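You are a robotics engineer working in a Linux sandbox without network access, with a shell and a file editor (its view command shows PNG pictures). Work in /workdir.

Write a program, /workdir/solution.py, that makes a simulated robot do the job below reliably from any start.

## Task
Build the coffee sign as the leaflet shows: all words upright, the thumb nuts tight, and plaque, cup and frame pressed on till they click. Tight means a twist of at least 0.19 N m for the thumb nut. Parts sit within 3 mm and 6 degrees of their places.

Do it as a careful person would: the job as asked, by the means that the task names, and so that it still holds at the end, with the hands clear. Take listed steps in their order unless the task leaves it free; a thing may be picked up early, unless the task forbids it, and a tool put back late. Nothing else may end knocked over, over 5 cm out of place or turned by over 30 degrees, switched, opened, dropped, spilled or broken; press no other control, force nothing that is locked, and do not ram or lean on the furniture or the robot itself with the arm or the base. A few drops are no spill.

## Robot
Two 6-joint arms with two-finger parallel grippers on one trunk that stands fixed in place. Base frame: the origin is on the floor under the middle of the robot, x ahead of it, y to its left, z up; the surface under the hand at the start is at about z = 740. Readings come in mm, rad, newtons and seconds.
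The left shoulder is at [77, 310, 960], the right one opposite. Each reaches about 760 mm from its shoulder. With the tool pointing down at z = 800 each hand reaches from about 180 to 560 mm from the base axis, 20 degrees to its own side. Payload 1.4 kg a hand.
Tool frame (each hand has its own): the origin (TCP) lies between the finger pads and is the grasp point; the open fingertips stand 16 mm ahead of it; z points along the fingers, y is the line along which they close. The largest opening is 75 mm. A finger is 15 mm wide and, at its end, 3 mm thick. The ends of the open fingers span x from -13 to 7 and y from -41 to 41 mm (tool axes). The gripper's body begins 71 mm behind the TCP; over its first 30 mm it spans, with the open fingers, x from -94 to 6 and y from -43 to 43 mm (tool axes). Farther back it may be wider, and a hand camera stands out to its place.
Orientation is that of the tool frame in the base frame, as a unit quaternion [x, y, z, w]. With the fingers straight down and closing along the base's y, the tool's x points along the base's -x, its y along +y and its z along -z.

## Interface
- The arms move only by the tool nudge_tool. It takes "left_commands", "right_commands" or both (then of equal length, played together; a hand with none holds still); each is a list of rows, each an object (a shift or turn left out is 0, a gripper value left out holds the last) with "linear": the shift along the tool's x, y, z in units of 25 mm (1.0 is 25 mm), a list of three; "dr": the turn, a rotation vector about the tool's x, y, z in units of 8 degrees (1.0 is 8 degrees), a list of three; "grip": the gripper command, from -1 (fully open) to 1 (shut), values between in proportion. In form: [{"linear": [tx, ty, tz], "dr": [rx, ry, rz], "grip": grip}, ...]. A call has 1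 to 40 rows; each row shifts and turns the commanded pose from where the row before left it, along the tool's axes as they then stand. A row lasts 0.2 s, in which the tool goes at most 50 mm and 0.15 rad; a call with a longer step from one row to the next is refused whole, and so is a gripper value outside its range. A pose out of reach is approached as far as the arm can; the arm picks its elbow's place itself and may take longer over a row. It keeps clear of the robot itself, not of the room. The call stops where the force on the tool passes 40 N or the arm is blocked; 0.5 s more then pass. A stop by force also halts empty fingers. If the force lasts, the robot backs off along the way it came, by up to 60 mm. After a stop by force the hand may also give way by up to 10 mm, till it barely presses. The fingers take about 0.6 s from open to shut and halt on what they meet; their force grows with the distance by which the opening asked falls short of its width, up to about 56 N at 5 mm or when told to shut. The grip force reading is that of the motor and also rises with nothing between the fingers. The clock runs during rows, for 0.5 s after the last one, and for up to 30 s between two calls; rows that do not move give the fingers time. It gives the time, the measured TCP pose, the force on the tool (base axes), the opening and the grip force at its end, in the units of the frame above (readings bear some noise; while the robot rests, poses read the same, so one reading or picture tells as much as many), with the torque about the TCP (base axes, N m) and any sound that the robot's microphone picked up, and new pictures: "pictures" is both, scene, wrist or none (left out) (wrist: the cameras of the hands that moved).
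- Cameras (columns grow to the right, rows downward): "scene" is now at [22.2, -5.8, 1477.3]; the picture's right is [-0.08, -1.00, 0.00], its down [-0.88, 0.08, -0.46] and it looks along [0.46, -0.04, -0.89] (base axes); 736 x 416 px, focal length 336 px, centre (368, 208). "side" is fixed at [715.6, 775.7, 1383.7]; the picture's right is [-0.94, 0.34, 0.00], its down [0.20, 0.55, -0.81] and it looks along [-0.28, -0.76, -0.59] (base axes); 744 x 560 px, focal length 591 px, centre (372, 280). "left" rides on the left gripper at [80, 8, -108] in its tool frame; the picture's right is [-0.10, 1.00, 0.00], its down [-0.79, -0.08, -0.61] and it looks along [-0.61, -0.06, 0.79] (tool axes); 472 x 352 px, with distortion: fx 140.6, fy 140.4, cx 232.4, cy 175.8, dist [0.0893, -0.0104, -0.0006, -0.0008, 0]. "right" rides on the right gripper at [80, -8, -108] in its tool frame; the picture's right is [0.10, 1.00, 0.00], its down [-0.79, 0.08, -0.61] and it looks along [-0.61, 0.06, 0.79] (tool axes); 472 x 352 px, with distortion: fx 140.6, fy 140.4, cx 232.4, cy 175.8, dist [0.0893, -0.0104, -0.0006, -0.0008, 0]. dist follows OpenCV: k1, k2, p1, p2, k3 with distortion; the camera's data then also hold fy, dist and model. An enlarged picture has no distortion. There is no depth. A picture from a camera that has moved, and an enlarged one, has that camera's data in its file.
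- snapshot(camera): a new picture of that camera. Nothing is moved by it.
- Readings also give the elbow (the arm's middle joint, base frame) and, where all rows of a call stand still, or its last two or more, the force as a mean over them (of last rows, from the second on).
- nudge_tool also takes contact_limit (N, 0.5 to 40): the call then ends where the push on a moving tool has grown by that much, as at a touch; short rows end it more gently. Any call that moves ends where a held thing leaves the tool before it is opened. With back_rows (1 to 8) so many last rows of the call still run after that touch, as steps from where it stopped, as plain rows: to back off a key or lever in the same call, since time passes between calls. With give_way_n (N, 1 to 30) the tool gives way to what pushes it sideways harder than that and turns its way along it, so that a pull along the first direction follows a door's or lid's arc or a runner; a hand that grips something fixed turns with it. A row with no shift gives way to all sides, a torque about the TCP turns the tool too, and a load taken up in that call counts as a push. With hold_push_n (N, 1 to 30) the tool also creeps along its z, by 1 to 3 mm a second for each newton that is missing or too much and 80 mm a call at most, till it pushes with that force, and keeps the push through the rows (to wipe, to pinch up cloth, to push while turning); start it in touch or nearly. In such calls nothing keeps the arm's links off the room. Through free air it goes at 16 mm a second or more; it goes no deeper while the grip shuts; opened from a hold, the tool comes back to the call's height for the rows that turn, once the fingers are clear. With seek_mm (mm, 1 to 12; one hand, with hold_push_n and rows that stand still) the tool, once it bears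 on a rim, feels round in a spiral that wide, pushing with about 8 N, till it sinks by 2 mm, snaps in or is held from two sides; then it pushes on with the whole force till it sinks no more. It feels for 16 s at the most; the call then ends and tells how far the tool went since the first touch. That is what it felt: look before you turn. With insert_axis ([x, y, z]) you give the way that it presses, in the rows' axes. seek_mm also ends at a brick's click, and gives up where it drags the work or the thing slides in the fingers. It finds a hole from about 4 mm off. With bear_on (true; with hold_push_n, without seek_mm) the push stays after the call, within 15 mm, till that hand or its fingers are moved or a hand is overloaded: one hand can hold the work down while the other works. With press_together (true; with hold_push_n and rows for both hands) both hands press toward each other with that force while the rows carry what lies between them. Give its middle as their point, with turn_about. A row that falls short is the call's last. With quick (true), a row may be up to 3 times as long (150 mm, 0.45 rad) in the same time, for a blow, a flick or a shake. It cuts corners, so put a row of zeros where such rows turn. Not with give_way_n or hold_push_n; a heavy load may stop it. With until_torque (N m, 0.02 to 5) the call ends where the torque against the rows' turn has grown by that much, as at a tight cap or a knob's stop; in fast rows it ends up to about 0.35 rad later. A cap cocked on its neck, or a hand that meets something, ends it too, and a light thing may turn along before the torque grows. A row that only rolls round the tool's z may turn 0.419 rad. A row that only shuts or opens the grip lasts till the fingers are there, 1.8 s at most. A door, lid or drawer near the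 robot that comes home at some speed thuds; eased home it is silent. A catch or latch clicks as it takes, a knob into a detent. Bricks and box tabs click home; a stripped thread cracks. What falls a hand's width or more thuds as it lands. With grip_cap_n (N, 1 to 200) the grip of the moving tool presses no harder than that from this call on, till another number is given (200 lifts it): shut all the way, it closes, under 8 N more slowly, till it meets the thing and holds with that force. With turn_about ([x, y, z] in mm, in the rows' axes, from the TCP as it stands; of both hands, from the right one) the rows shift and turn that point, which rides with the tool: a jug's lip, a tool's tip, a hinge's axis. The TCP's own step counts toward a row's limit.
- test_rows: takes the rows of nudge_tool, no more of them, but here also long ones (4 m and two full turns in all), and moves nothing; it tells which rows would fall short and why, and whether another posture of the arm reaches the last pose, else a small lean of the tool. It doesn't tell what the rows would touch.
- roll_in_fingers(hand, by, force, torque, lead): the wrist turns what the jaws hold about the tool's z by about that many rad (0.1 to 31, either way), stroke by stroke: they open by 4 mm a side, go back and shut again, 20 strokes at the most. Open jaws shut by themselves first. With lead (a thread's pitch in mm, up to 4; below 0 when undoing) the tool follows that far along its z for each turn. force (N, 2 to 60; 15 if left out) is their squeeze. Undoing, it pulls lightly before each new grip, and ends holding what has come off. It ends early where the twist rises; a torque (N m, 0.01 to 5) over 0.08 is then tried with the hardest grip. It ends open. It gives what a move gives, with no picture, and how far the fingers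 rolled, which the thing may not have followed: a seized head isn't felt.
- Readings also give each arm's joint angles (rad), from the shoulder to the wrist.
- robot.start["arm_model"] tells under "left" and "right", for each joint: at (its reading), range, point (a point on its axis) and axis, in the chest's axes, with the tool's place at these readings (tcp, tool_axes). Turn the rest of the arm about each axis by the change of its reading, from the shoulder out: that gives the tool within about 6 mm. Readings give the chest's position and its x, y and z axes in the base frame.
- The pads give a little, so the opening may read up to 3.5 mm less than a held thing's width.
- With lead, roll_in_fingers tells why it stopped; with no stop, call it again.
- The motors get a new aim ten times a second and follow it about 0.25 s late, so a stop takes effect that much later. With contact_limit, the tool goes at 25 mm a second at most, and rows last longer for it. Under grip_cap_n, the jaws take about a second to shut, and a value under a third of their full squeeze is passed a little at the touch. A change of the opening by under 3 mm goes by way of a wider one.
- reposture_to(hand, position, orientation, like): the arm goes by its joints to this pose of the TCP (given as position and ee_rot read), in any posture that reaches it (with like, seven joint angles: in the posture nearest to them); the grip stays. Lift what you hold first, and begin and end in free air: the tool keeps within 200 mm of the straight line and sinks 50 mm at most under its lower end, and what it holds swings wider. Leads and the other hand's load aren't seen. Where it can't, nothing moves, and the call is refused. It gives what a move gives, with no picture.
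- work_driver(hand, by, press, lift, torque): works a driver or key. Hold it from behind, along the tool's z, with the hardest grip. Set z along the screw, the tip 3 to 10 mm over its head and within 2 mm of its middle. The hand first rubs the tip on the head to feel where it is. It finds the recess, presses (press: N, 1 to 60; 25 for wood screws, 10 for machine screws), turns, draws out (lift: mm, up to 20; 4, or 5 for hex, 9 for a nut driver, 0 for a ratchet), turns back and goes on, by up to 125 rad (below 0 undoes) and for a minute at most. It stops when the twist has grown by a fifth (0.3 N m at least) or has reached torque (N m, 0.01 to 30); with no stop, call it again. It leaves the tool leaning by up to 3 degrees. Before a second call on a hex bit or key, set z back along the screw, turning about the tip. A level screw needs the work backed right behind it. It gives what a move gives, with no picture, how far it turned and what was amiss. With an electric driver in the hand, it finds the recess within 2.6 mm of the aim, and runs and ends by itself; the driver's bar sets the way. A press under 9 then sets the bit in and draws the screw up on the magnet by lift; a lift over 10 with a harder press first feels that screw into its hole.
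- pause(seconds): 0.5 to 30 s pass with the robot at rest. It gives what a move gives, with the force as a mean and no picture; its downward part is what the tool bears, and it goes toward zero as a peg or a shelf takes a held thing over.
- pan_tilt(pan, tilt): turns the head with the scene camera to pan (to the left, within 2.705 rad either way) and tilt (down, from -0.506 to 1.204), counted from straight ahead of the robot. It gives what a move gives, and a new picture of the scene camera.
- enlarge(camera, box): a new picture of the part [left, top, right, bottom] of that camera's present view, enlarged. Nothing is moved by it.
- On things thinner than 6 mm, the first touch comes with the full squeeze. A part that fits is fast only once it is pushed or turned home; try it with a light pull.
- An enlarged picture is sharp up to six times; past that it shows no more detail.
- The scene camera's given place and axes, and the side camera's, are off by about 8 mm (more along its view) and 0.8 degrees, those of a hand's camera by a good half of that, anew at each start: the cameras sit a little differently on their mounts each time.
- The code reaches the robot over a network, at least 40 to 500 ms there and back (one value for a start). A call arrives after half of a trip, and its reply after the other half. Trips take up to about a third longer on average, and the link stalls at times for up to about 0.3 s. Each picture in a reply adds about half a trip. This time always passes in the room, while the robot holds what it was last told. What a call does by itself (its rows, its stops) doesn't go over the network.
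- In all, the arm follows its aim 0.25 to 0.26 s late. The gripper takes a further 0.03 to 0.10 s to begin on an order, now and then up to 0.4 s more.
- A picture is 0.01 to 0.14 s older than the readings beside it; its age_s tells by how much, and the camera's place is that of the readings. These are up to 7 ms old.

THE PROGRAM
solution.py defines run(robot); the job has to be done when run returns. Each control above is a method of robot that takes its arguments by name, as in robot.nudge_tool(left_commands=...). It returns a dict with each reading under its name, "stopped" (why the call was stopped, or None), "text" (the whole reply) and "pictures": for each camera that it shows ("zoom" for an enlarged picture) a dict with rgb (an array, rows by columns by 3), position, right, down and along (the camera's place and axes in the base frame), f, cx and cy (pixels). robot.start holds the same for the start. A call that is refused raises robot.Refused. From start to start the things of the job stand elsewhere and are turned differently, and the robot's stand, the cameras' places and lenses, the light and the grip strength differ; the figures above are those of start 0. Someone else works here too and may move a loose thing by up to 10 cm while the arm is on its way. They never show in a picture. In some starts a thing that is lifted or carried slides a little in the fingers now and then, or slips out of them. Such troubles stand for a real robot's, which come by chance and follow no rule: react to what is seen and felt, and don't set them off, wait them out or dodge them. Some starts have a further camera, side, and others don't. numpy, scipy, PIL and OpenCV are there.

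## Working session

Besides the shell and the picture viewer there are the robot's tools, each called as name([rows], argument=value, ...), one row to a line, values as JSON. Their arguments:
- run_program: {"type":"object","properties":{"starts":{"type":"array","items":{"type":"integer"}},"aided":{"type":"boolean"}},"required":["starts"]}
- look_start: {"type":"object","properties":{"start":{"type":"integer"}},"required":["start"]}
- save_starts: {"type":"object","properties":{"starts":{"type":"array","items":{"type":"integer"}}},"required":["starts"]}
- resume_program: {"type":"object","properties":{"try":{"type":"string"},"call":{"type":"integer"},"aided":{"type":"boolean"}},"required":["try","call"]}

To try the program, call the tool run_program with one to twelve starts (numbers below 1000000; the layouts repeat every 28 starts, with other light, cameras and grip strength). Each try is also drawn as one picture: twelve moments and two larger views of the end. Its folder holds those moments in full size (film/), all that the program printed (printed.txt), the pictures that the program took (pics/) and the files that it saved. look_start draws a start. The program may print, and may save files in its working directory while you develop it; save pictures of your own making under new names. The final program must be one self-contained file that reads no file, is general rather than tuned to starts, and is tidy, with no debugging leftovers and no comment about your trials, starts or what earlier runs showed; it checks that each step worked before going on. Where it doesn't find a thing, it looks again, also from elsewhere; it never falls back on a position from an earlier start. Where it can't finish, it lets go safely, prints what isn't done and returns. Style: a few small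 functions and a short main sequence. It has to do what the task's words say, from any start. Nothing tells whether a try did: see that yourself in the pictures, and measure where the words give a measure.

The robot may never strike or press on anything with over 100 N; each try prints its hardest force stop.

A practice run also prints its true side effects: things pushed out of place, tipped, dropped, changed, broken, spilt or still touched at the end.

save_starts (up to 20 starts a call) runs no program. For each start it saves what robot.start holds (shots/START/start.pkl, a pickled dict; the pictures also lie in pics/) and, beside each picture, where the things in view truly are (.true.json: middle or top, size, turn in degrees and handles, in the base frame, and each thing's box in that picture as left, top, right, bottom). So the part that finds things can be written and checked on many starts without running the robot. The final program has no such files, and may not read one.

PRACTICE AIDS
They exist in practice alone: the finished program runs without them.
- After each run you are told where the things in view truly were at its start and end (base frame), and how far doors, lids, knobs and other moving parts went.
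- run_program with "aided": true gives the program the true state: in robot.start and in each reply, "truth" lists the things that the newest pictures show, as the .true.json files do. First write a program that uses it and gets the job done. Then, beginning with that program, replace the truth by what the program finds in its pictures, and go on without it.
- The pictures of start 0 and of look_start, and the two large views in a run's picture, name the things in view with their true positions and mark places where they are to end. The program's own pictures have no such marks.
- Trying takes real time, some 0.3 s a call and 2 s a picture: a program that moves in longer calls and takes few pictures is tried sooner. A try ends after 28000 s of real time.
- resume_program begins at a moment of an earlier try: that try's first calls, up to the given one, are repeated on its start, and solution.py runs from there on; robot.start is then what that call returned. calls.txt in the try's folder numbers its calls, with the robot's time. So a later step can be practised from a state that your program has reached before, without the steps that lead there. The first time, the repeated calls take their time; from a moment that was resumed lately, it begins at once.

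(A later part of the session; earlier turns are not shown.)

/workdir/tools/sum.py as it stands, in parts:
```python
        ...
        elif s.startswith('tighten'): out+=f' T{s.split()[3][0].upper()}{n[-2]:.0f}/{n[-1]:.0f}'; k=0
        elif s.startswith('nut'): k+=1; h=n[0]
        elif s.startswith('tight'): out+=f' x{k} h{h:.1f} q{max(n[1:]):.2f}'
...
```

View /tmp/m.png

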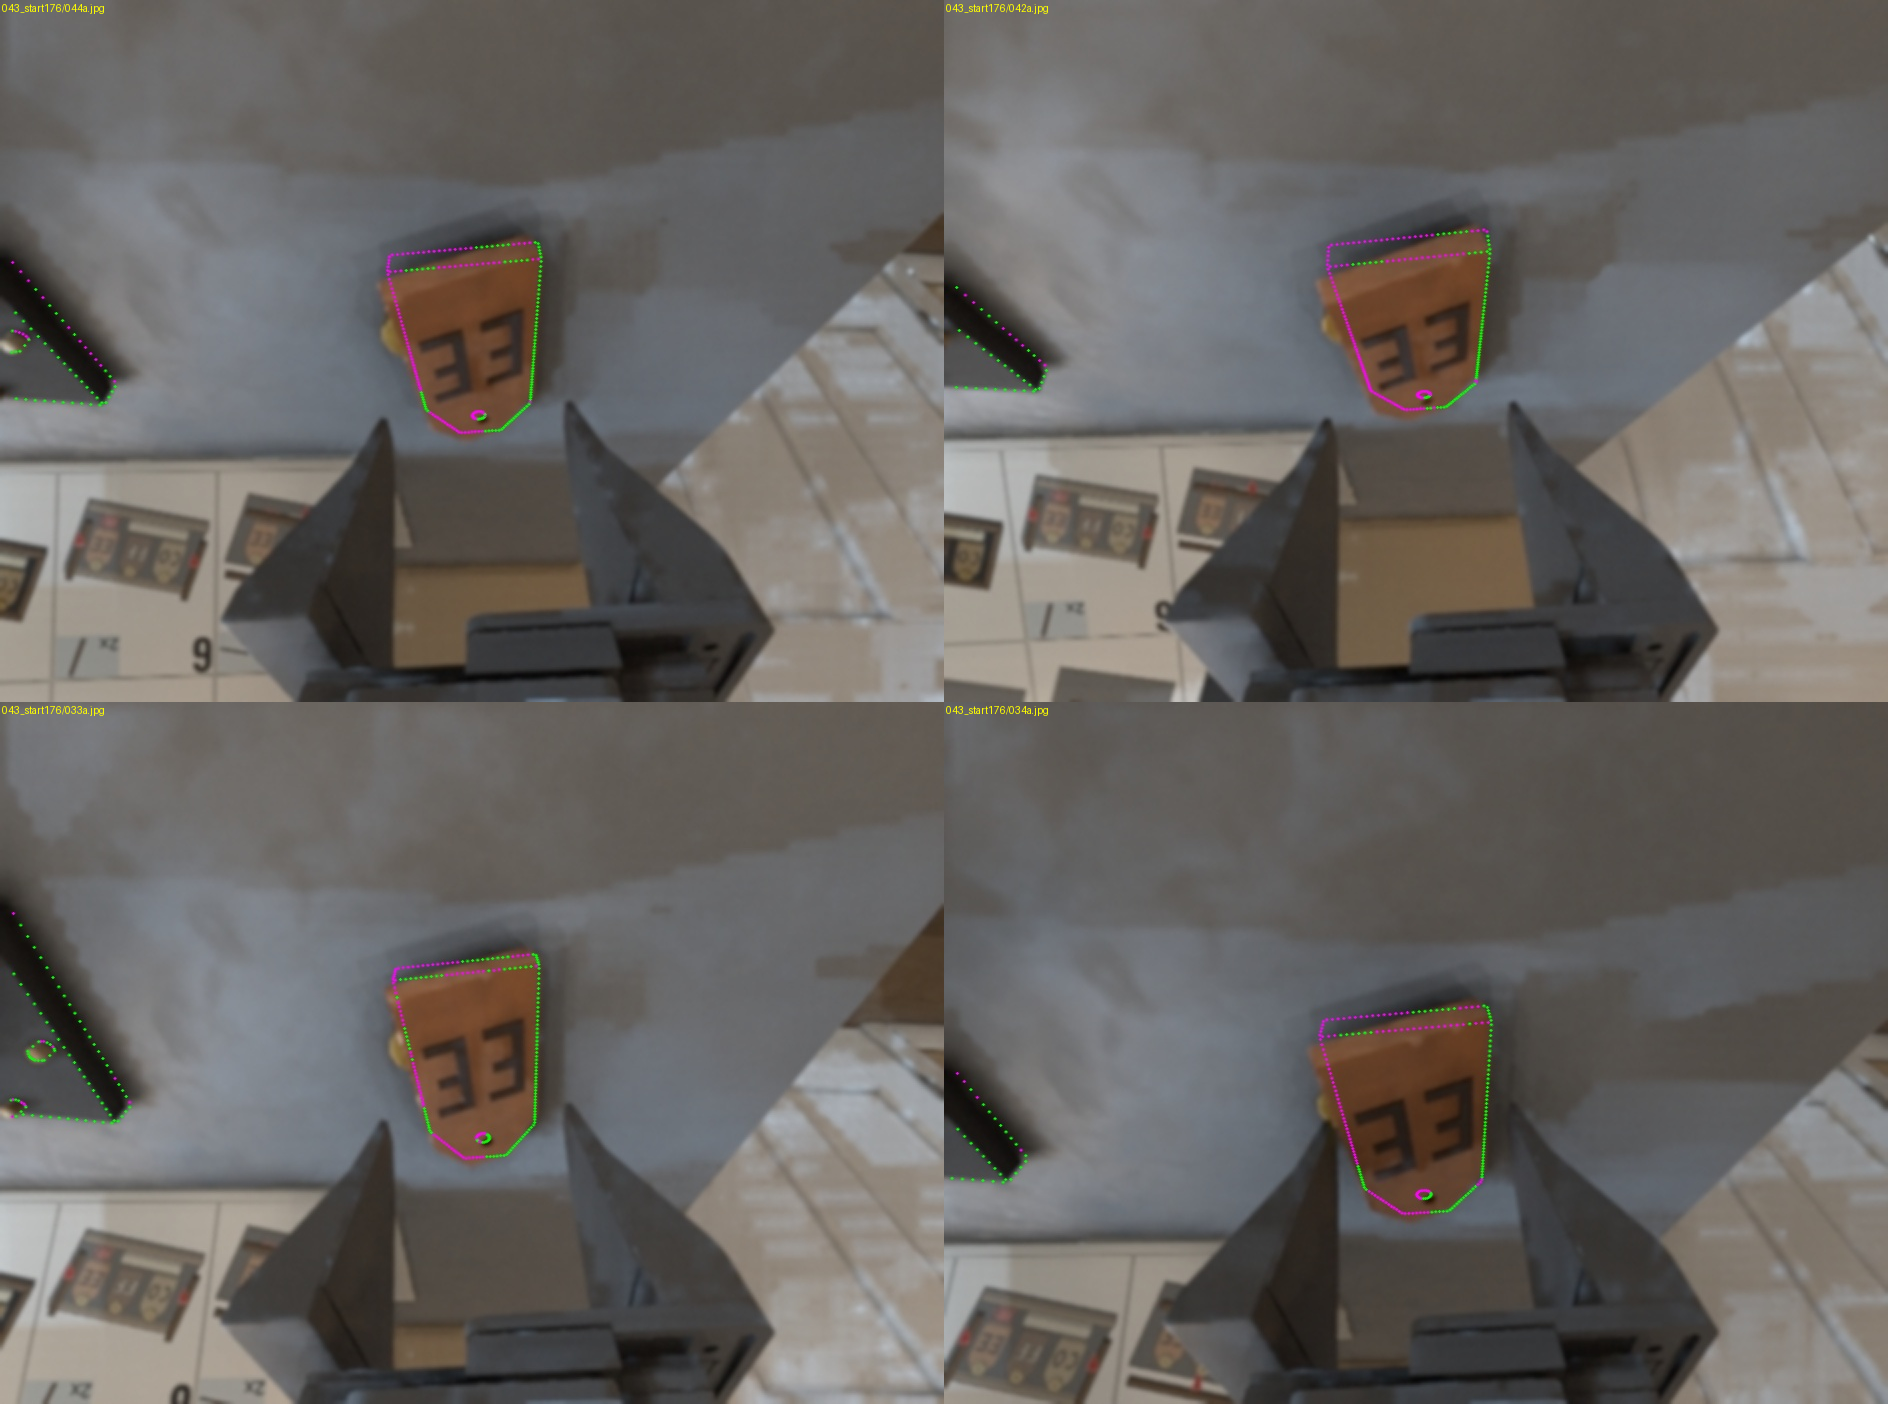

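```bash
cd /workdir && cat tools/dev.py tools/lib.py; ls exp | tr '\n' ' '; grep -l perched exp/*.py; grep -l recognise exp/*.py; cat exp/d6.py; cat src/h_map.py
```

```text
# ---- dev helpers
import pickle,time,os
np.set_printoptions(precision=2,suppress=True,linewidth=200,legacy='1.25')
_LOG=[None,0,time.time()]
def note(*a):
    if _LOG[0] is None: _LOG[0]=open('log.txt','a')
    print(*[round(float(x),2) if isinstance(x,(float,np.floating)) else x for x in a],file=_LOG[0],flush=True)
def tw(T):
    t=twist(T); t[3:]/=DEG; return t
def draw(fit,view,scale=2):
    im=cv2.resize(np.clip(255*(view.image/255)**.8,0,255).astype(np.uint8),None,fx=scale,fy=scale,interpolation=cv2.INTER_CUBIC)
    for t in fit.traces:
        if t.view is view:
            g,b=t.match(1.0)
            for p,bb in zip(view.project(t.points()),b):
                cv2.circle(im,tuple(np.clip(((p+.5)*scale-.5)*16,-1e6,1e6).astype(int)),14,(0,255,0) if bb>.5 else (255,0,255),-1,cv2.LINE_AA,4)
    return im
def shot(fit,views,tag):
    os.makedirs('dbg',exist_ok=True); _LOG[1]+=1
    for k,v in enumerate(views): cv2.imwrite(f'dbg/{_LOG[1]:03d}{"abcdefghijklmnop"[k]}.jpg',draw(fit,v)[...,::-1])
    if tag=='look':
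        bodies=list({id(t.body):t.body for t in fit.traces}.values()); names={id(v):k for k,v in globals().items() if isinstance(v,Shape)}
        pickle.dump(dict(views=[(np.float16(v.image),v.f,v.centre,v.camera.name,v.camera.pose,v.camera.local) for v in views],things=[(b.name,names[id(b.shape)],b.pose,b.parent.name if b.parent else None) for b in bodies]),open(f'dbg/{_LOG[1]:03d}.pkl','wb'))
    return f'#{_LOG[1]}'
def extra(reply):
    return ' | '.join(l for l in reply['text'].split('\n') if not l.startswith(('time_s','left_','right_','chest','head pan','left joints','right joints','truth')))
# ---- end dev


def SHAPE_NAMES(): return {v:k for k,v in globals().items() if isinstance(v,Shape) and k.isupper()}
class Proxy:
    real=None; n=0
    def __getattr__(s,k):
        if k.startswith('__'): raise AttributeError(k)
        f=getattr(Proxy.real,k)
        if k in('start','Refused'): return f
        def g(**kw):
            r=f(**kw); Proxy.n+=1; r.pop('truth',0); return r
        return g
class Pk(pickle.Pickler):
    def persistent_id(s,o):
        if isinstance(o,(Shape,type)):
            for k,v in NAMED().items():
                if v is o: return k
class Up(pickle.Unpickler):
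    def persistent_load(s,k): return NAMED()[k]
def NAMED(): return {**{k:v for k,v in globals().items() if isinstance(v,Shape) or (isinstance(v,type) and v.__module__==Shape.__module__)},**{f'F{s}{k}':FINGERS[s][k] for s in FINGERS for k in (0,1)}}
def checkpoint(bench,tag=''):
    for a in bench.arms: a.reply={k:v for k,v in a.reply.items() if k!='pictures'}
    with open(f'state{Proxy.n}.pkl','wb') as f: Pk(f).dump(bench)
    note('== checkpoint',Proxy.n,tag,round(time.time()-_LOG[2]),'s')
def restore(robot,run,n):
    Proxy.real=robot; Proxy.n=n
    return Up(open(f'/workdir/runs/{run}/state{n}.pkl','rb')).load()
def watched(robot):
    Proxy.real=robot; return Proxy()
def mark(bench):
    if Proxy.real: checkpoint(bench)
def true_things():
    Proxy.n+=1; t=Proxy.real.snapshot(camera='scene').get('truth',[])
    return t['things'] if isinstance(t,dict) and 'things' in t else t
import glob,json,pickle,sys,os
_f=sorted(glob.glob('/workdir/src/[a-y]_*.py')); _f.insert(1,'/workdir/tools/dev.py'); src=''.join(open(f).read() for f in _f)
exec(compile(src,'/workdir/_all.py','exec')); open('/workdir/_all.py','w').write(src)
_LOG[0]=sys.stdout
from PIL import Image
np.set_printoptions(precision=2,suppress=True,linewidth=200)
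def load(path):
    j=json.load(open(path[:-4]+'.json')); j['rgb']=np.array(Image.open(path).convert('RGB')); return j
def save(ims,cols,out='/workdir/pics/a.png'):
    w=max(i.shape[1] for i in ims);h=max(i.shape[0] for i in ims)
    M=Image.new('RGB',(w*cols,h*((len(ims)+cols-1)//cols)))
    for j,im in enumerate(ims): M.paste(Image.fromarray(im),((j%cols)*w,(j//cols)*h))
    M.save(out)
def tw(T):
    t=twist(T); t[3:]/=DEG; return t
SH={'sign board':BOARD,'letter tag':TAG,'long frame rail':LONG_RAIL,'short frame rail':SHORT_RAIL,'word plaque':PLAQUE,'cup ornament':CUP,'thumb nut':NUT}
def truth(start):
    th={}
    for f in glob.glob(f'/workdir/shots/{start%28}/pics/*.true.json'):
        for t in json.load(open(f))['things']: th[(t['name'],tuple(t['centre']))]=t
    out=[]
    for (n,c),t in sorted(th.items()):
        if n in SH:
            T=flat(c[0],c[1],(t['yaw']+(90 if n.startswith('short') else 0))*DEG)
            if n.startswith('cup'): T=T@pose((-3.8,2,0))
            out.append(Body(T,SH[n],name=n))
    return out
def _attach(self,parent): self.local,self.parent=inv(parent.pose)@self.pose,parent
Body.attach=_attach
base.py c1.py c2.py c3.py c4.py c5.py cal.pkl d1.py d2.py d3.py d4.py d5.py d6.py d7.py d8.py d9.py fk.py geo0.py h1.py h2.py h3.py h4.py m1.py m10.py m11.py m12.py m13.py m14.py m15.py m16.py m17.py m18.py m2.py m3.py m4.py m41.py m5.py m6.py m7.py m8.py m9.py n1.py n2.py n3.py t1.py t10.py t2.py t3.py t4.py t5.py t6.py t7.py t8.py t9.py exp/d8.py
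exp/d9.py
exp/c1.py
exp/c2.py
exp/d6.py
exp/d8.py
exp/d9.py
exp/m16.py
# offline first survey from saved tiles
__name__='x'; exec(open('/workdir/exp/d1.py').read()); exec(open('/workdir/tools/mock.py').read())
import resource,io
shot=lambda *a:''
for run in sys.argv[1:]:
    s=int(run.split('start')[1]); b=Bench(Fake(s)); t0=time.time()
    ps=[load(f) for f in sorted(glob.glob(f'/workdir/runs/{run}/pics/*zoom.png'))[:6]]
    b.head.parent.local=camera_pose(ps[0]); views=[View(p,b.head) for p in ps]; _LOG[0]=io.StringIO()
    recognise(b,views); tr=truth(s)
    print(run,len(b.things),'min q',min((round(t.q,2) for t in b.things if hasattr(t,'q')),default=0),'max err',round(max(min(length((t.pose-x.pose)[:2,3]) for t in tr if t.shape is x.shape) for x in b.things)),round(time.time()-t0),'s',resource.getrusage(0).ru_maxrss//1024,'MB')
# ---------------------------------------------------------------- the table from above

CELL, MAP_CORNER, MAP_SIZE = 2.0, np.array([0.0, -800.0]), (480, 800)
HOVER = TABLE + 70      # the tool's height at which the fingers and their load clear all of the kit


def hovering(tools):
    """A tool pose, or each of an array, lifted clear of the kit."""
    lifted = tools.copy()
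    lifted[..., 2, 3] = np.maximum(tools[..., 2, 3], HOVER)
    return lifted


def cells(points):
    """The index, into a map of the table, of the cells under some points."""
    index = np.clip(((points[..., :2] - MAP_CORNER) / CELL).round().astype(int), 0, np.subtract(MAP_SIZE, 1))
    return index[..., 0], index[..., 1]


def stamp(grid, points, value):
    """Sets the cells within the convex hull of some points."""
    rows, columns = cells(points)
    cv2.fillConvexPoly(grid, cv2.convexHull(np.int32([columns, rows]).T.copy()), float(value))


def height_map(things):
    grid = np.full(MAP_SIZE, TABLE, np.float32)
    solids = [apply(thing.pose, corners) for thing in things for corners in thing.shape.solids]
    for corners in sorted(solids, key=lambda c: c[:, 2].max()):
        stamp(grid, corners, corners[:, 2].max())
    return grid


def footprints(things, margin=0):
    grid = np.zeros(MAP_SIZE, np.uint8)
    for thing in things:
        stamp(grid, apply(thing.pose, thing.shape.corners), 1)
    return grown(grid, margin) > 0


def clear_of(things, body):
    return not footprints(things)[cells(apply(body.pose, 0.6 * body.shape.points))].any()


def resting(shape, place, heights):
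    """The pose in which a shape, let down at a place, comes to rest on a map of heights."""
    under = ndimage.binary_erosion(footprints([Body(place, shape)]))
    spots = np.c_[np.argwhere(under) * CELL + MAP_CORNER - place[:2, 3], np.ones(under.sum())]
    dx, dy, z = optimize.linprog((0, 0, 1), -spots, -heights[under], bounds=[(-0.5, 0.5)] * 2 + [(TABLE, None)]).x
    return pose((*place[:2, 3], z), (dy, -dx, 0)) @ flat(0, 0, yaw_of(place), 0)


def grown(grid, margin):
    size = 2 * round(margin / CELL) + 1
    return cv2.dilate(grid, cv2.getStructuringElement(cv2.MORPH_ELLIPSE, (size, size)))


def headroom(heights, poses, points):
    """For each of an array of poses, how far points that ride on it stay above a map of heights."""
    places = points @ np.swapaxes(poses[..., :3, :3], -1, -2) + poses[..., None, :3, 3]
    return (places[..., 2] - heights[cells(places)]).min(-1)
```

```bash
cd /workdir && python3 tools/sum.py '043_*' | cut -c1-220; for s in 182 183 186; do echo == $s; tools/lg 043_start$s perched | grep -B8 -A1 MISHAP | cut -c1-170; done
```

```text
== 043_start176
73: CO tag L-10mm d16.9 d1.0 | 113: FF tag L-10mm d17.2 d0.9 | 124: EE tag L-20 STOP:stopped in row 9 (left hand): the held thing left the t !the EE tag slipped out of the fingers | 140: EE tag L-10?? !the EE tag is not 
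== 043_start177
100: cup R0 putplaque R0 putboard R-20 | 164: CO tag L-10 put L-10mm d16.8 d0.6 | 218: FF tag L-20?mmm d18.3 d1.1 | 278: EE tag L-37mmmm d17.3 d0.6 | 
== 182
 look left #14 [-1.41 -0.34 -0.05 -0. -0. -0.15] EE nut:0.79
 off [2.37 0.25 32.46]
 look left #15 [0.07 0.2 -0.12 -0.06 0.1 -0.03] CO tag:0.60 EE nut:0.81
 off [-0.04 0.34 -0.7 ]
 down [-0.3 -0.54 -1.07] [0. 0. 1.6]
 gripped 23.8 [0.5 -0.7 -0.5]
put EE nut [464. 320. 0.]
STOP stopped in row 1 (left hand): the held thing left the tool; the commanded pose is now the measured one
MISHAP the EE nut slipped out of the fingers
 find 1 [('BOARD', 0.89, 545.0, 43.0, -102.0)]
--
reach FF tag left [619.68 439.71 -95.67] [-0. 15.54] -29.0
 look left #32 [0.97 0.18 0.61 -0.08 0.21 -0.02] FF tag:0.91
 off [-2.03 -1.06 33.51]
 look left #33 [-0.35 0.54 -0.14 -0.1 0.16 -0.01] FF tag:0.92
 off [-0.11 0.42 0.68]
 down [0.72 0.54 2.17] [0.3 1.4 1.7]
 gripped 55.0 [4.6 0.5 1.6]
STOP stopped in row 9 (left hand): the held thing left the tool; the commanded pose is now the measured one
MISHAP the FF tag slipped out of the fingers
 find 1 [('BOARD', 0.86, 439.0, 23.0, -117.0)]
--
 gripped 23.7 [0.2 2.5 1.1]
 turned [-0.24 0.32 0.08] [6. 2.2 1.7] []
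 look right #129 [-0.15 0.14 0.26 -0.14 0.07 -0.06] board:0.77 FF tag:0.59 EE nut:0.69
 height 24.68 [444.13 20.41 -119.28]
 gripped 23.7 [-3.6 -2. 1.2]
STOP stopped in row 3 (right hand): the torque grew by the amount asked; the commanded pose is now the measured one
 tight 30.45 [0. 0.2 0.22 0.24 0.34 0.35 0.39 0.48]
fetch cup 1005.0 1.11 1008.0
MISHAP no hand can get at the cup
 find 1 [('BOARD', 0.85, 445.0, 20.0, -119.0)]
== 183
 find 2 [('SHORT_RAIL', 0.92, 540.0, -546.0, 152.0), ('SHORT_RAIL', 0.79, 613.0, -442.0, 7.0)]
 find 1 [('CUP', 0.85, 425.0, -445.0, -50.0)]
 find 3 [('NUT', 0.85, 659.0, 285.0, -2.0), ('NUT', 0.84, 495.0, 168.0, 5.0), ('NUT', 0.83, 478.0, 54.0, 25.0)]
 head [-0.76 -0.63 -0.64 0.13 -0.08 0.21] #20 board:0.86
fetch CO tag 1.08 0.04 3.79
reach CO tag left [574.5 67.38 -86.91] [-0. -2.82] -20.0
 poor [0.04, 0.02, 0.21]
 look left #21 [1.77 -2.7 0.43 0.42 0.2 0.21] CO tag:0.32 FF tag:0.43
MISHAP the CO tag is not where it should be
 find 1 [('BOARD', 0.82, 438.0, -161.0, -90.0)]
== 186
mount #9 0.98 [-1.83 1.56 -4.04]
mount #10 1.84 [-7.68 -2.31 7.01]
 look left #11 [-4.78 12.57 0.71 -0.56 -1.07 -0.32] lower rail:0.52 left rail:0.54
 look left #12 [0.95 1.56 -0.68 0. -0.06 -0.02] 
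 look left #13 [-0.22 -0.24 -1.04 0.31 -0.05 0.06] CO tag:0.52
reach cup right [354.45 -209.54 19.76] [-0.93 -2. ] -10.0
 poor [0.01, 0.0, -0.03]
 look right #14 [-0.31 0.41 0.41 0.09 -0.15 -0.04] cup:0.02 CO nut:0.57
MISHAP the cup is not where it should be
 find 1 [('BOARD', 0.84, 557.0, -62.0, -93.0)]Traceback (most recent call last):
  File "/workdir/tools/sum.py", line 18, in <module>
    elif s.startswith('tight'): out+=f' x{k} h{h:.1f} q{max(n[1:]):.2f}'
                                               ^
NameError: name 'h' is not defined
```

```bash
cd /workdir && sed -i "s/startswith('nut')/startswith(('nut','height'))/" tools/sum.py && python3 tools/sum.py '043_*' | cut -c1-1200; tools/lg 043_start182 perched | grep -A32 'no hand can' | cut -c1-170; cat exp/d9.py; cat src/m_plan.py
```

```text
== 043_start176
73: CO tag L-10mm d16.9 d1.0 | 113: FF tag L-10mm d17.2 d0.9 | 124: EE tag L-20 STOP:stopped in row 9 (left hand): the held thing left the t !the EE tag slipped out of the fingers | 140: EE tag L-10?? !the EE tag is not where it should be | 156: EE tag L-10?? !the EE tag is not where it should be | 172: EE tag L-10?? !the EE tag is not where it should be | 185: EE tag L-29? !the EE tag is not where it should be | 198: EE tag L-20? !the EE tag is not where it should be | 
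== 043_start177
100: cup R0 putplaque R0 putboard R-20 | 164: CO tag L-10 put L-10mm d16.8 d0.6 | 218: FF tag L-20?mmm d18.3 d1.1 | 278: EE tag L-37mmmm d17.3 d0.6 | 448: CO nut L-20mmmm d-0.1 TL150/-20? x15 h25.9 q0.48 | 609: FF nut L-29mm d0.5 TR150/-20 x15 h25.8 q0.39 | 768: EE nut R-29mmmm d0.3 TR180/-10???? x13 h25.5 q0.46 | 819: cup R0mm* R0 | 882: plaque R0m* L0 R0 | 953: upper rail R-20mm* L-20 R0 | 1042: lower rail R-20mmmm d0.1 L0* R0 | 1136: left rail R-44 put L0mm* L0 L0 | 1204: right rail R0m* R0 R0 | 
== 043_start178
92: EE nut L0 putleft rail L0 putboard L0 | 141: CO tag L-10mm d18.1 d0.6 | 223: FF tag L0?? RAKE L-44 put? L-10mmm d16.8 d0.7 | 275: EE tag L-10mmm d16.2 d0.9 | 420: CO nut L0mm d0.6 TL210/-10? x11 h26.1 q0.44 STOP:SHORT row 1 (row 1: the arm can't take that pose from t | 632: FF nut L-20mm d0.3 TL120/-20 x19 h25.4 q0.45 | 840: EE nut L-20mmmmm d6.3 d0.3 TR180/-20 x13 h24.7 q0.50 STOP:SHORT: row 1 (row 1: the arm can't take that pose from  | 909: cup R0mmm d1.3 L0* | 977: plaque L0mm* L0 L0 | 1078: upper rail R-29mmmmm* R0 L-29 | 1201: lower rail R-29 put L0?mmmmm* L0 L0 | 1274: left rail L-10?mmm* L-20 L0 | 1367: right rail R-10??mmm? d7.7* L0 R0 | 
== 043_start179
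55: board L0 | 96: CO tag L0mm d16.2 d0.8 | 154: FF tag L-10mmmm d15.2 d0.8 | 246: EE tag L-29 put L-20m?mmmm d18.6 d0.7 | 412: CO nut L0mm?m d-0.7 TL180/-10???? x13 h25.5 q0.43 | 677: FF nut L-20?mmmmm? d-0.2 TL120/-20 x19 h25.4 q0.44 | 860: EE nut R-20mmmm d0.1 TR180/-20 x13 h25.1 q0.42 | 937: cup L0 put R0mm d1.8 R0* | 1021: plaque L-20mmm* L0 L0 | 1124: upper rail R-29mmmmm* L12 R-20 | 1199: lower rail R-29mmm*(pop) L0* L0 | 1292: left rail R0 put L0mm* L0 L0 | 1360: right rail R0m* R0 R0 | 
== 043_start180
78: plaque L0 putboard R0 | 120: CO tag L-10mm d16.6 d0.7 | 215: FF tag L0? RAKE L-10mmmmm d16.6 d0.7 | 291: EE tag L0 put L-37mmm d14.9 d0.6 | 433: CO nut L0?mm?m d-0.5 TL210/-10 x11 h25.9 q0.37 | 593: FF nut L-20mm d0.4 TR150/-20 x15 h25.5 q0.47 | 770: EE nut L0 put R-10mm d0.6 TR180/-20? x13 h25.0 q0.48 | 838: cup L0 put R12m d0.6 R0* | 904: plaque L-20mm* L0 L0 | 980: upper rail R-29mm* R0 L-20 | 1053: lower rail R-29mmm* L0 R0 | 1149: left rail R-29mmmmm* L0 L0 | 1214: right rail R0m* R0 R0 | 
== 043_start181
97: EE nut R0 putcup R0 putboard R0 | 139: CO tag L-10mm d17.6 d0.8 | 209: FF tag L0 put R-20mm d17.5 d0.8 | 292: EE tag L-10 put R-29mmmm d16.9 d0.3 | 497: CO nut L-20mmm d0.5 TR120/-29 x19 h25.3 q0.43 STOP:SHORT: row 1 (row 1: the arm can't take that pose from  | 665: FF nut R-29mmm d0.2 TR180/-20 x13 h25.1 q0.50 | 815: EE nut R0?mm d0.4 TR180/-10? x13 h25.7 q0.47 | 858: cup R0m* R0 | 987: plaque L0 put L-10mmmmm* L0 R0 | 1066: upper rail R-20mm* R-10 L-29 | 1126: lower rail R-10m* R0 L0 | 1204: left rail R-20mm* L-20 L0 | 1289: right rail R0mmmm* R0 R0 | 
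== 043_start182
44: EE nut L0 put STOP:stopped in row 1 (left hand): the held thing left the t !the EE nut slipped out of the fingers | 95: EE nut L0 putboard L0 | 144: CO tag L-10mm d16.9 d1.1 | 153: FF tag L-29 STOP:stopped in row 9 (left hand): the held thing left the t !the FF tag slipped out of the fingers | 215: FF tag L-29mmm d14.7 d0.4 | 277: EE tag L-10mmmmm? d17.2 d0.7 | 468: CO nut L0mm d-0.3 TL120/-20?? x19 h25.6 q0.45 | 687: FF nut L-20mmmm d0.2 TL120/-20? x19 h25.3 q0.42 | 835: EE nut L-29?mm d0.2 TR180/0???? x13 h24.7 q0.48 | 835:  !no hand can get at the cup | 958: lower rail R-20 putcup R0? RAKE R0? RAKE R0mm* L0 | 1038: plaque L-20 put? L-10m* L0 L0 | 1114: upper rail R-20mm* L-29 R0 | 1197: lower rail R0mmm* L0 L0 | 1307: left rail R-37 put L-10mmmm* L-20 L0 | 1378: right rail R0m* R0 L0 | 
== 043_start183
79: plaque R0 put?board R0 | 82: CO tag L-20? !the CO tag is not where it should be | 136: CO tag L-37mm d17.4 d1.2 | 191: FF tag L-44?mmm d17.4? d0.8 | 262: EE tag L-20 put R-29mmm d18.0 d0.5 | 415: CO nut L-29mmm d0.2 TR180/-10? x13 h25.4 q0.54 | 585: FF nut L0 put? R0?mm? d0.5 TR180/0? x13 h25.8 q0.38 | 740: EE nut R-20mmm d0.3 TR180/-20???? x13 h25.4 q0.55 | 795: cup R0mm* R0 | 865: plaque R0mm* L0 R0 | 942: upper rail R-10mm* R-20 R0 | 1004: lower rail R-10?m* L0 R0 | 1083: left rail R-29??mm d0.4 L-20* L0 | 1157: right rail R-29mmm* R0 R0 | 
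== 043_start184
99: EE nut R0 put?plaque R0 putboard R0 | 160: CO tag L-20mmmm d17.7 d0.9 | 225: FF tag L-37 put R0mm d17.3? d1.1 | 292: EE tag L-10 put R0mm d17.7 d0.4 | 462: CO nut L0 put R0mmm d0.8 TR210/-10? x11 h25.3 q0.47 | 616: FF nut R0mm d0.4 TR180/0 x13 h25.3 q0.43 | 769: EE nut R0mmm d0.7 TR180/-20? x13 h25.1 q0.48 | 831: cup R0mmm* R0 | 901: plaque R0m* L0 R0 | 968: upper rail R-10mm*(pop) R-20* R0 | 1037: lower rail R0mm* L0 R0 | 1120: left rail R-10mmm d1.4 L0* L-20 | 1182: right rail R0m* R0 R0 | 
== 043_start185
97: CO nut R0 putcup R0 putboard R0 | 149: CO tag L-10mmm d17.7 d1.4 | 240: FF tag L-44 put? L-20?m?m?m?m? d21.3 d13.8 d1.0 | 281: EE tag L-44m?m d15.7? d0.5 | 471: CO nut L-20?mm d1.1 TL120/-29 x19 h25.3 q0.52 | 604: FF nut R0m d1.0 TR180/-10 x13 h24.7 q0.49 | 723: EE nut R12mm d0.7 TR210/0? x11 h25.2 q0.45 | 770: cup R0m* R0 | 848: plaque L0mmm* L0 R0 | 921: upper rail R-10mm* L-29 R0 | 988: lower rail R-10mm* L0 R0 | 1002: left rail R-37 put STOP:stopped in row 1 (right hand): the held thing left the  !the left rail slipped out of the fingers | 1110: left rail R-44? put? L0mm* L0 L0 | 1177: right rail R0m d1.3 R0* R0 | 
== 043_start186
38: cup R-10? !the cup is not where it should be | 110: cup R-10? put?plaque L0 putboard R0 | 159: CO tag L-20mm d17.4 d0.8 | 208: FF tag L-20mm d18.9 d1.3 | 251: EE tag L-44?mm d17.1 d0.8 | 449: CO nut L-20mmm d0.2 TL120/-20 x19 h25.7 q0.45 | 603: FF nut R-20mm d0.4 TR180/-10 x13 h25.0 q0.46 | 748: EE nut R12?mm d0.6 TR180/-20? x13 h25.3 q0.42 | 808: cup R0?mm d0.8* R0 | 877: plaque L-10mm* L0 R0 | 952: upper rail R-20mm* L-20 R0 | 1023: lower rail R0mm* R0 L0 | 1132: left rail R-44? put?? L0mm d14.2* L0 L0 | 1205: right rail R0mmm* R0 R0 | 
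== 043_start187
92: cup L0? putplaque L0 putboard L0 | 152: CO tag L-10 put L0???mm d16.8 d0.8 | 191: FF tag L-10mm d17.9 d0.4 | 296: plaque L0 putEE tag L0 RAKE L28 put L-10mm d18.0 d0.9 | 420: CO nut L0mm d0.1 TL210/-10 x11 h26.0 q0.42 | 611: FF nut L12m d0.6 TL120/-20 x19 h25.4 q0.42 | 801: EE nut L-29?mm d6.6 d6.8 d7.0?mm d0.5 TR180/-20? x13 h25.0 q0.42 | 859: cup L0?mm* L0 | 927: plaque L12m* L0 L0 | 1001: upper rail R-20?mm* L-20 R0 | 1071: lower rail R-10mm* L0 L0 | 1173: left rail R-20 put L-10?mm d0.5 L0* L-20 | 1252: right rail R0mmm* L0 R0 | 
MISHAP no hand can get at the cup
 find 1 [('BOARD', 0.85, 445.0, 20.0, -119.0)]
 head [0.7 -0.79 0.1 -0.61 -0.13 0.06] board:0.85 CO tag:0.93 FF tag:0.78 EE tag:0.81 CO nut:0.86 FF nut:0.85 EE nut:0.84
 find 2 [('LONG_RAIL', 0.94, 592.0, -227.0, 178.0), ('LONG_RAIL', 0.96, 565.0, -178.0, 2.0)]
 find 1 [('PLAQUE', 0.8, 340.0, 75.0, 63.0), ('PLAQUE', 0.71, 190.0, -441.0, 91.0)]
 ink [4.84694, 5.337158]
 find 2 [('SHORT_RAIL', 0.95, 655.0, -315.0, 174.0), ('SHORT_RAIL', 0.78, 451.0, -332.0, 151.0)]
 find 1 [('CUP', 0.86, 364.0, -121.0, 149.0)]
 head [0.39 -1.38 -0.04 -0.66 -0.11 0.04] #130 board:0.85 CO tag:0.93 FF tag:0.78 EE tag:0.80 CO nut:0.86 FF nut:0.85 EE nut:0.84
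fetch cup 1005.0 3.0 1008.0
reach lower rail right [564.56 -177.77 1.71] [-2.82 0. ] -20.0
 look right #131 [-0.68 2.03 0.28 -0.38 0.35 0.07] lower rail:0.97
 off [-0.66 -1.24 31.98]
 look right #132 [-0.34 -0.97 0.18 0.29 0.01 0.09] lower rail:0.97
 off [-0.81 -0.5 -1.51]
 down [0.01 0.19 -1.02] [-4. -1. 1.8]
 gripped 13.8 [-3.4 -1.1 2.1]
put lower rail [560. -272. 0.]
 look right #133 [0.32 -0.31 0.35 0.09 0. 0.03] lower rail:0.88
 in hand [-0.02 0.11 -0.12 0.01 -0.45 0.01]
 pushed 9.0 1.5 [-5.1 0.1 4.4] [0.56 -0.18 -8.02]
 laid -0.99
 look right #134 [0.37 1.33 0.51 -0.13 0.07 -0.07] lower rail:0.96
reach cup right [364.46 -120.62 149.4 ] [45.03 0.5 ] 0.0
 look right #135 [-1.71 -0.68 -1.17 -0.42 -0.29 0.04] cup:0.80
 off [-0.26 -3.7 36.64]
 poor [0.7, 0.64, 0.65]
 look right #136 [1.09 -0.11 0.1 -0.17 -0. -0.1 ] cup:0.74
 off [-0.86 -0.78 0.31]
 down [0.01 -1. 0.58] [0.3 0.2 1. ]
rake [325.65 -96.66 759.58] 0.0 [390. -136.3 759. ]
 ended [388.38 -135.85 760.85] [-3.7 1.1 2.9]
 find 1 [('BOARD', 0.85, 445.0, 20.0, -119.0)]
# offline: recognise on saved drops
exec(open('/workdir/tools/lib.py').read())
import io
KEY={TAG:'letter',NUT:'thumb',CUP:'cup',PLAQUE:'word',LONG_RAIL:'long',SHORT_RAIL:'short'}
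def drops(which):
    for f in sorted(glob.glob('/workdir/runs/0[3-9]*/drops/*.pkl')):
        b,views,p,T=Up(open(f,'rb')).load()
        if any(w in p.name or w in f for w in which): yield f,b,views,p,T
def true_of(b,p,T):
    others=[q.pose[:2,3] for q in b.parts if q is not p and q.upright is p.upright]+[np.zeros(2)]
    t=sorted([t for t in T if t['name'].startswith(KEY[p.upright])],key=lambda t:-min(length(o-t['centre'][:2]) for o in others))[0]
    tb=[t for t in T if 'board' in t['name']][0]
    return t,inv(flat(*tb['centre'][:2],tb['yaw']*DEG))
if __name__=='__main__':
  out=[]
  for f,b,views,p,T in drops(sys.argv[2:]):
    t,B=true_of(b,p,T)
    if t['centre'][2]<749: continue
    _LOG[0]=io.StringIO(); t0=time.time(); recognise(b,views); L=_LOG[0].getvalue(); open(f'/tmp/d9_{len(out)}{sys.argv[1]}.txt','w').write(L)
    c=apply(b.board.pose@B,t['centre']); name=SHAPE_NAMES()[p.upright]
    qs=sorted([float(l.split()[2]) for l in L.splitlines() if l.startswith('  perched '+name) and 'True' in l])[::-1][:3]
    print(len(out),f[18:-4],p.name,'z',t['centre'][2],'tilt',t.get('tilt',0),'|',(SHAPE_NAMES()[p.shape],(apply(p.pose,(0,0,p.shape.corners[:,2].max()/2))-c).round(),round(np.arccos(min(1,p.pose[2,2]))/DEG)) if p in b.things else None,qs,'missing',[q.name for q in b.parts if q not in b.things and q is not p],round(time.time()-t0),flush=True)
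    v=max(views,key=lambda v:np.minimum(v.project(c),v.size-v.project(c)).min()); im=draw(Fit([v],b.things,{},reach=3),v); u=(2*v.project(c)).astype(int); r=190 if p.upright in(TAG,PLAQUE) else 100
    im=np.pad(im,((r,r),(r,r),(0,0)))[u[1]:u[1]+2*r,u[0]:u[0]+2*r]; im=cv2.resize(im,(300,300),interpolation=cv2.INTER_AREA); cv2.putText(im,str(len(out)),(3,20),0,.7,(255,255,0),2); out.append(im)
  save(out,5,f'/tmp/{sys.argv[1]}.png')
# ---------------------------------------------------------------- choosing hands, grips and places

BLOCKED = 1000.0
WORK_DISTANCE = 445.0


def reach_costs(bench, grips, places):
    """What it costs to hold a thing at each of some places, by each arm (rows) and each grip (columns).

    The costs are shaken up when a step keeps failing, so that it is tried in other ways.
    """
    tools = places[..., None, :, :] @ grips.poses
    room = np.stack([leeway(arm.joints_at(np.array([tools, hovering(tools)]))).min(0) for arm in bench.arms], -2)
    shake = np.random.default_rng(bench.retries).uniform(0, 1.5 * max(bench.retries - 1, 0), room.shape[-2:])
    return np.where(room > 0.04, grips.costs + shake + (np.maximum(0.4 - room, 0) / 0.18) ** 2, BLOCKED)


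def grip_costs(bench, thing, places, grips=None):
    """As reach_costs, with more where the hand comes near other things."""
    grips, heights = grips or GRIPS[thing.shape], bench.heights(without=None if thing is bench.board else thing)
    tools, points = places[..., None, :, :] @ grips.poses, hand_points(grips.opening)
    crowding = sum(cost * (headroom(grown(grid, margin), tools, points) < 0.3) for grid, margin, cost
                   in ((heights, 0, BLOCKED), (heights, 2, 4), (heights, 6, 1), (bench.fixtures, 30, 3)))
    return reach_costs(bench, grips, places) + crowding[..., None, :]


def seat_costs(bench, part):
    """The same at each of a part's seats, where a good posture counts more."""
    return 3 * grip_costs(bench, part, bench.board.pose @ part.seats)


def cheapest(bench, thing, costs):
    """The arm and the number of the grip with the least cost."""
    arm, grip = np.unravel_index(costs.argmin(), costs.shape)
    if costs[arm, grip] >= BLOCKED:
        raise Failure(f"no hand can get at the {thing.name}")
    return bench.arms[arm], grip


def gaps_at(bench, thing, places, keep_clear=0):
    """How much free table a thing would have around it at each of some places."""
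    taken = np.uint8((bench.heights(without=thing) > TABLE + 1) | ~bench.tabletop) | keep_clear
    room = CELL * cv2.distanceTransform(1 - taken, cv2.DIST_L2, 3)
    return headroom(TABLE - room, places, np.vstack([thing.shape.points[::every] * (share, share, 0)
                                                     for share, every in ((1, 5), (0.6, 9), (0.2, 19))]))


def tipping_costs(bench, rail, places):
    """What it costs to tip a rail over at each of some places: the wrist lies low beside it and needs open table."""
    berth = np.mgrid[-150:151:20, -330:0:20, 0:1, 1:2].reshape(4, -1)
    heights = grown(bench.heights(without=rail), 10)[cells(np.swapaxes(places @ berth, 1, 2))]
    return 6 * (heights - TABLE).mean(1) + reach_costs(bench, GRIPS[rail.shape], places).min((1, 2))


def stopover(bench, thing, here, there, keep_clear=0, tipped=np.eye(4)):
    """Where best to lay a thing down, flat or tipped, given what each grip costs here and at its goal.

    Returns the cost of the whole way, the costs of the first leg, and the place.
    """
    points = MAP_CORNER + CELL * 8 * np.argwhere(bench.tabletop[::8, ::8])
    turns = np.array([flat(0, 0, yaw) for yaw in np.arange(0, 1 if thing.shape is NUT else 360, 22.5) * DEG])
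    spots = (np.array([flat(x, y, z=0) for x, y in points])[:, None] @ (turns @ tipped)).reshape(-1, 4, 4)
    gaps = gaps_at(bench, thing, spots, keep_clear)
    free = np.random.default_rng(0).permutation(np.flatnonzero(gaps > 7))[:2500]
    if not len(free):
        raise Failure(f"there is no room to lay the {thing.name} down")
    spots, tightness = spots[free], (np.maximum(25 - gaps[free], 0) / 12) ** 2
    if thing.shape in RAIL_HOLES and tipped[2, 2] < 1:
        tightness += tipping_costs(bench, thing, spots @ inv(tipped))

    def whole_way(costs):
        onward = np.minimum((costs + there).min((1, 2)), 80 + np.minimum(costs.min(2), 40).sum(1))
        return (here + costs).min((1, 2)) + onward + tightness

    near = np.argsort(whole_way(reach_costs(bench, GRIPS[thing.shape], spots)))[:100]
    spots, tightness = spots[near], tightness[near]
    costs = grip_costs(bench, thing, spots)
    best = whole_way(costs).argmin()
    return whole_way(costs)[best], here + costs[best], spots[best]


def best_rake(bench, part):
    """How shut fingers, set behind a part, best slide it to where it can be grasped.

    Returns the arm, the tool's pose on the part, and the pose that the part would end at if there were no gap.
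    """
    options = []
    for way in circle(0, 0, 1, 4):
        behind = way * ((part.shape.outline @ way).min() - 20)
        rakes = Grips(0, [(*behind, 3)], axis=(1, 0, 0), leans=range(-48, 49, 8))
        places = np.array([part.pose @ pose((*(15 * step * way), 0)) for step in range(8)])
        gaps = gaps_at(bench, part, places)
        goals = 2 * grip_costs(bench, part, places).min((1, 2)) + 3 * (gaps < 10) + np.cumsum(1 + 10 * (gaps < 2))
        hands = np.maximum.accumulate(grip_costs(bench, part, places, rakes))
        options += [(hands[step + 1] + goals[step], rakes, places[step + 1]) for step in range(2, 7)]
    costs, rakes, end = min(options, key=lambda option: option[0].min())
    arm, number = cheapest(bench, part, costs)
    return arm, rakes.poses[number], end


def best_stroke(bench, nut):
    """The arm that turns a nut best even if the board creeps away, its grip at a stroke's start, and the angle."""
    costs = grip_costs(bench, nut, np.array([nut.pose, pose((12, 0, 0)) @ nut.pose])).max(0)
    step = costs.shape[1] // 12
    worst = np.maximum.accumulate([np.roll(costs, k * step, axis=1) for k in range(8)])[1:]
    angles = np.arange(1, 8) * 30 * DEG
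    totals = worst + 30 / angles[:, None, None]
    longest = totals.min((1, 2)).argmin()
    arm, grip = cheapest(bench, nut, totals[longest])
    return arm, GRIPS[NUT].poses[grip], angles[longest]
```

```bash
cd /workdir && ls runs/043_start176/*.pkl; ls runs/043_start176/pics | tail -70 | tr '\n' ' '; grep -n -i 'pan_tilt' runs/043_start176/calls.txt | cut -c1-100; ls runs/0*/drops/*.pkl | wc -l; cat tools/ed.py
```

```text
runs/043_start176/state113.pkl
runs/043_start176/state124.pkl
runs/043_start176/state140.pkl
runs/043_start176/state156.pkl
runs/043_start176/state172.pkl
runs/043_start176/state185.pkl
runs/043_start176/state198.pkl
runs/043_start176/state21.pkl
runs/043_start176/state34.pkl
runs/043_start176/state73.pkl
177_zoom.json 177_zoom.png 181_zoom.json 181_zoom.png 184_zoom.json 184_zoom.png 188_scene.json 188_scene.png 189_zoom.json 189_zoom.png 190_zoom.json 190_zoom.png 191_zoom.json 191_zoom.png 192_zoom.json 192_zoom.png 193_zoom.json 193_zoom.png 194_zoom.json 194_zoom.png 198_zoom.json 198_zoom.png 201_zoom.json 201_zoom.png 205_scene.json 205_scene.png 206_zoom.json 206_zoom.png 207_zoom.json 207_zoom.png 208_zoom.json 208_zoom.png 209_zoom.json 209_zoom.png 210_zoom.json 210_zoom.png 211_zoom.json 211_zoom.png 215_zoom.json 215_zoom.png 219_scene.json 219_scene.png 220_zoom.json 220_zoom.png 221_zoom.json 221_zoom.png 222_zoom.json 222_zoom.png 223_zoom.json 223_zoom.png 224_zoom.json 224_zoom.png 225_zoom.json 225_zoom.png 229_zoom.json 229_zoom.png 233_scene.json 233_scene.png 234_zoom.json 234_zoom.png 235_zoom.json 235_zoom.png 236_zoom.json 236_zoom.png 237_zoom.json 237_zoom.png 238_zoom.json 238_zoom.png 239_zoom.json 239_zoom.png 3:3 9.7 s pan_tilt
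128:128 217.1 s pan_tilt
144:144 268.0 s pan_tilt
160:160 318.6 s pan_tilt
176:176 368.9 s pan_tilt
189:189 405.6 s pan_tilt
202:202 441.9 s pan_tilt
56
def sub(f,a,b):
    p='/workdir/src/'+f+'.py' if '/' not in f else f; s=open(p).read(); assert s.count(a)==1,(f,s.count(a),a); open(p,'w').write(s.replace(a,b))

def cut(f,start,end,new):
    p='/workdir/src/'+f+'.py'; s=open(p).read(); i=s.index(start); j=s.index(end,i+1) if end else len(s); open(p,'w').write(s[:i]+new+s[j:])
```

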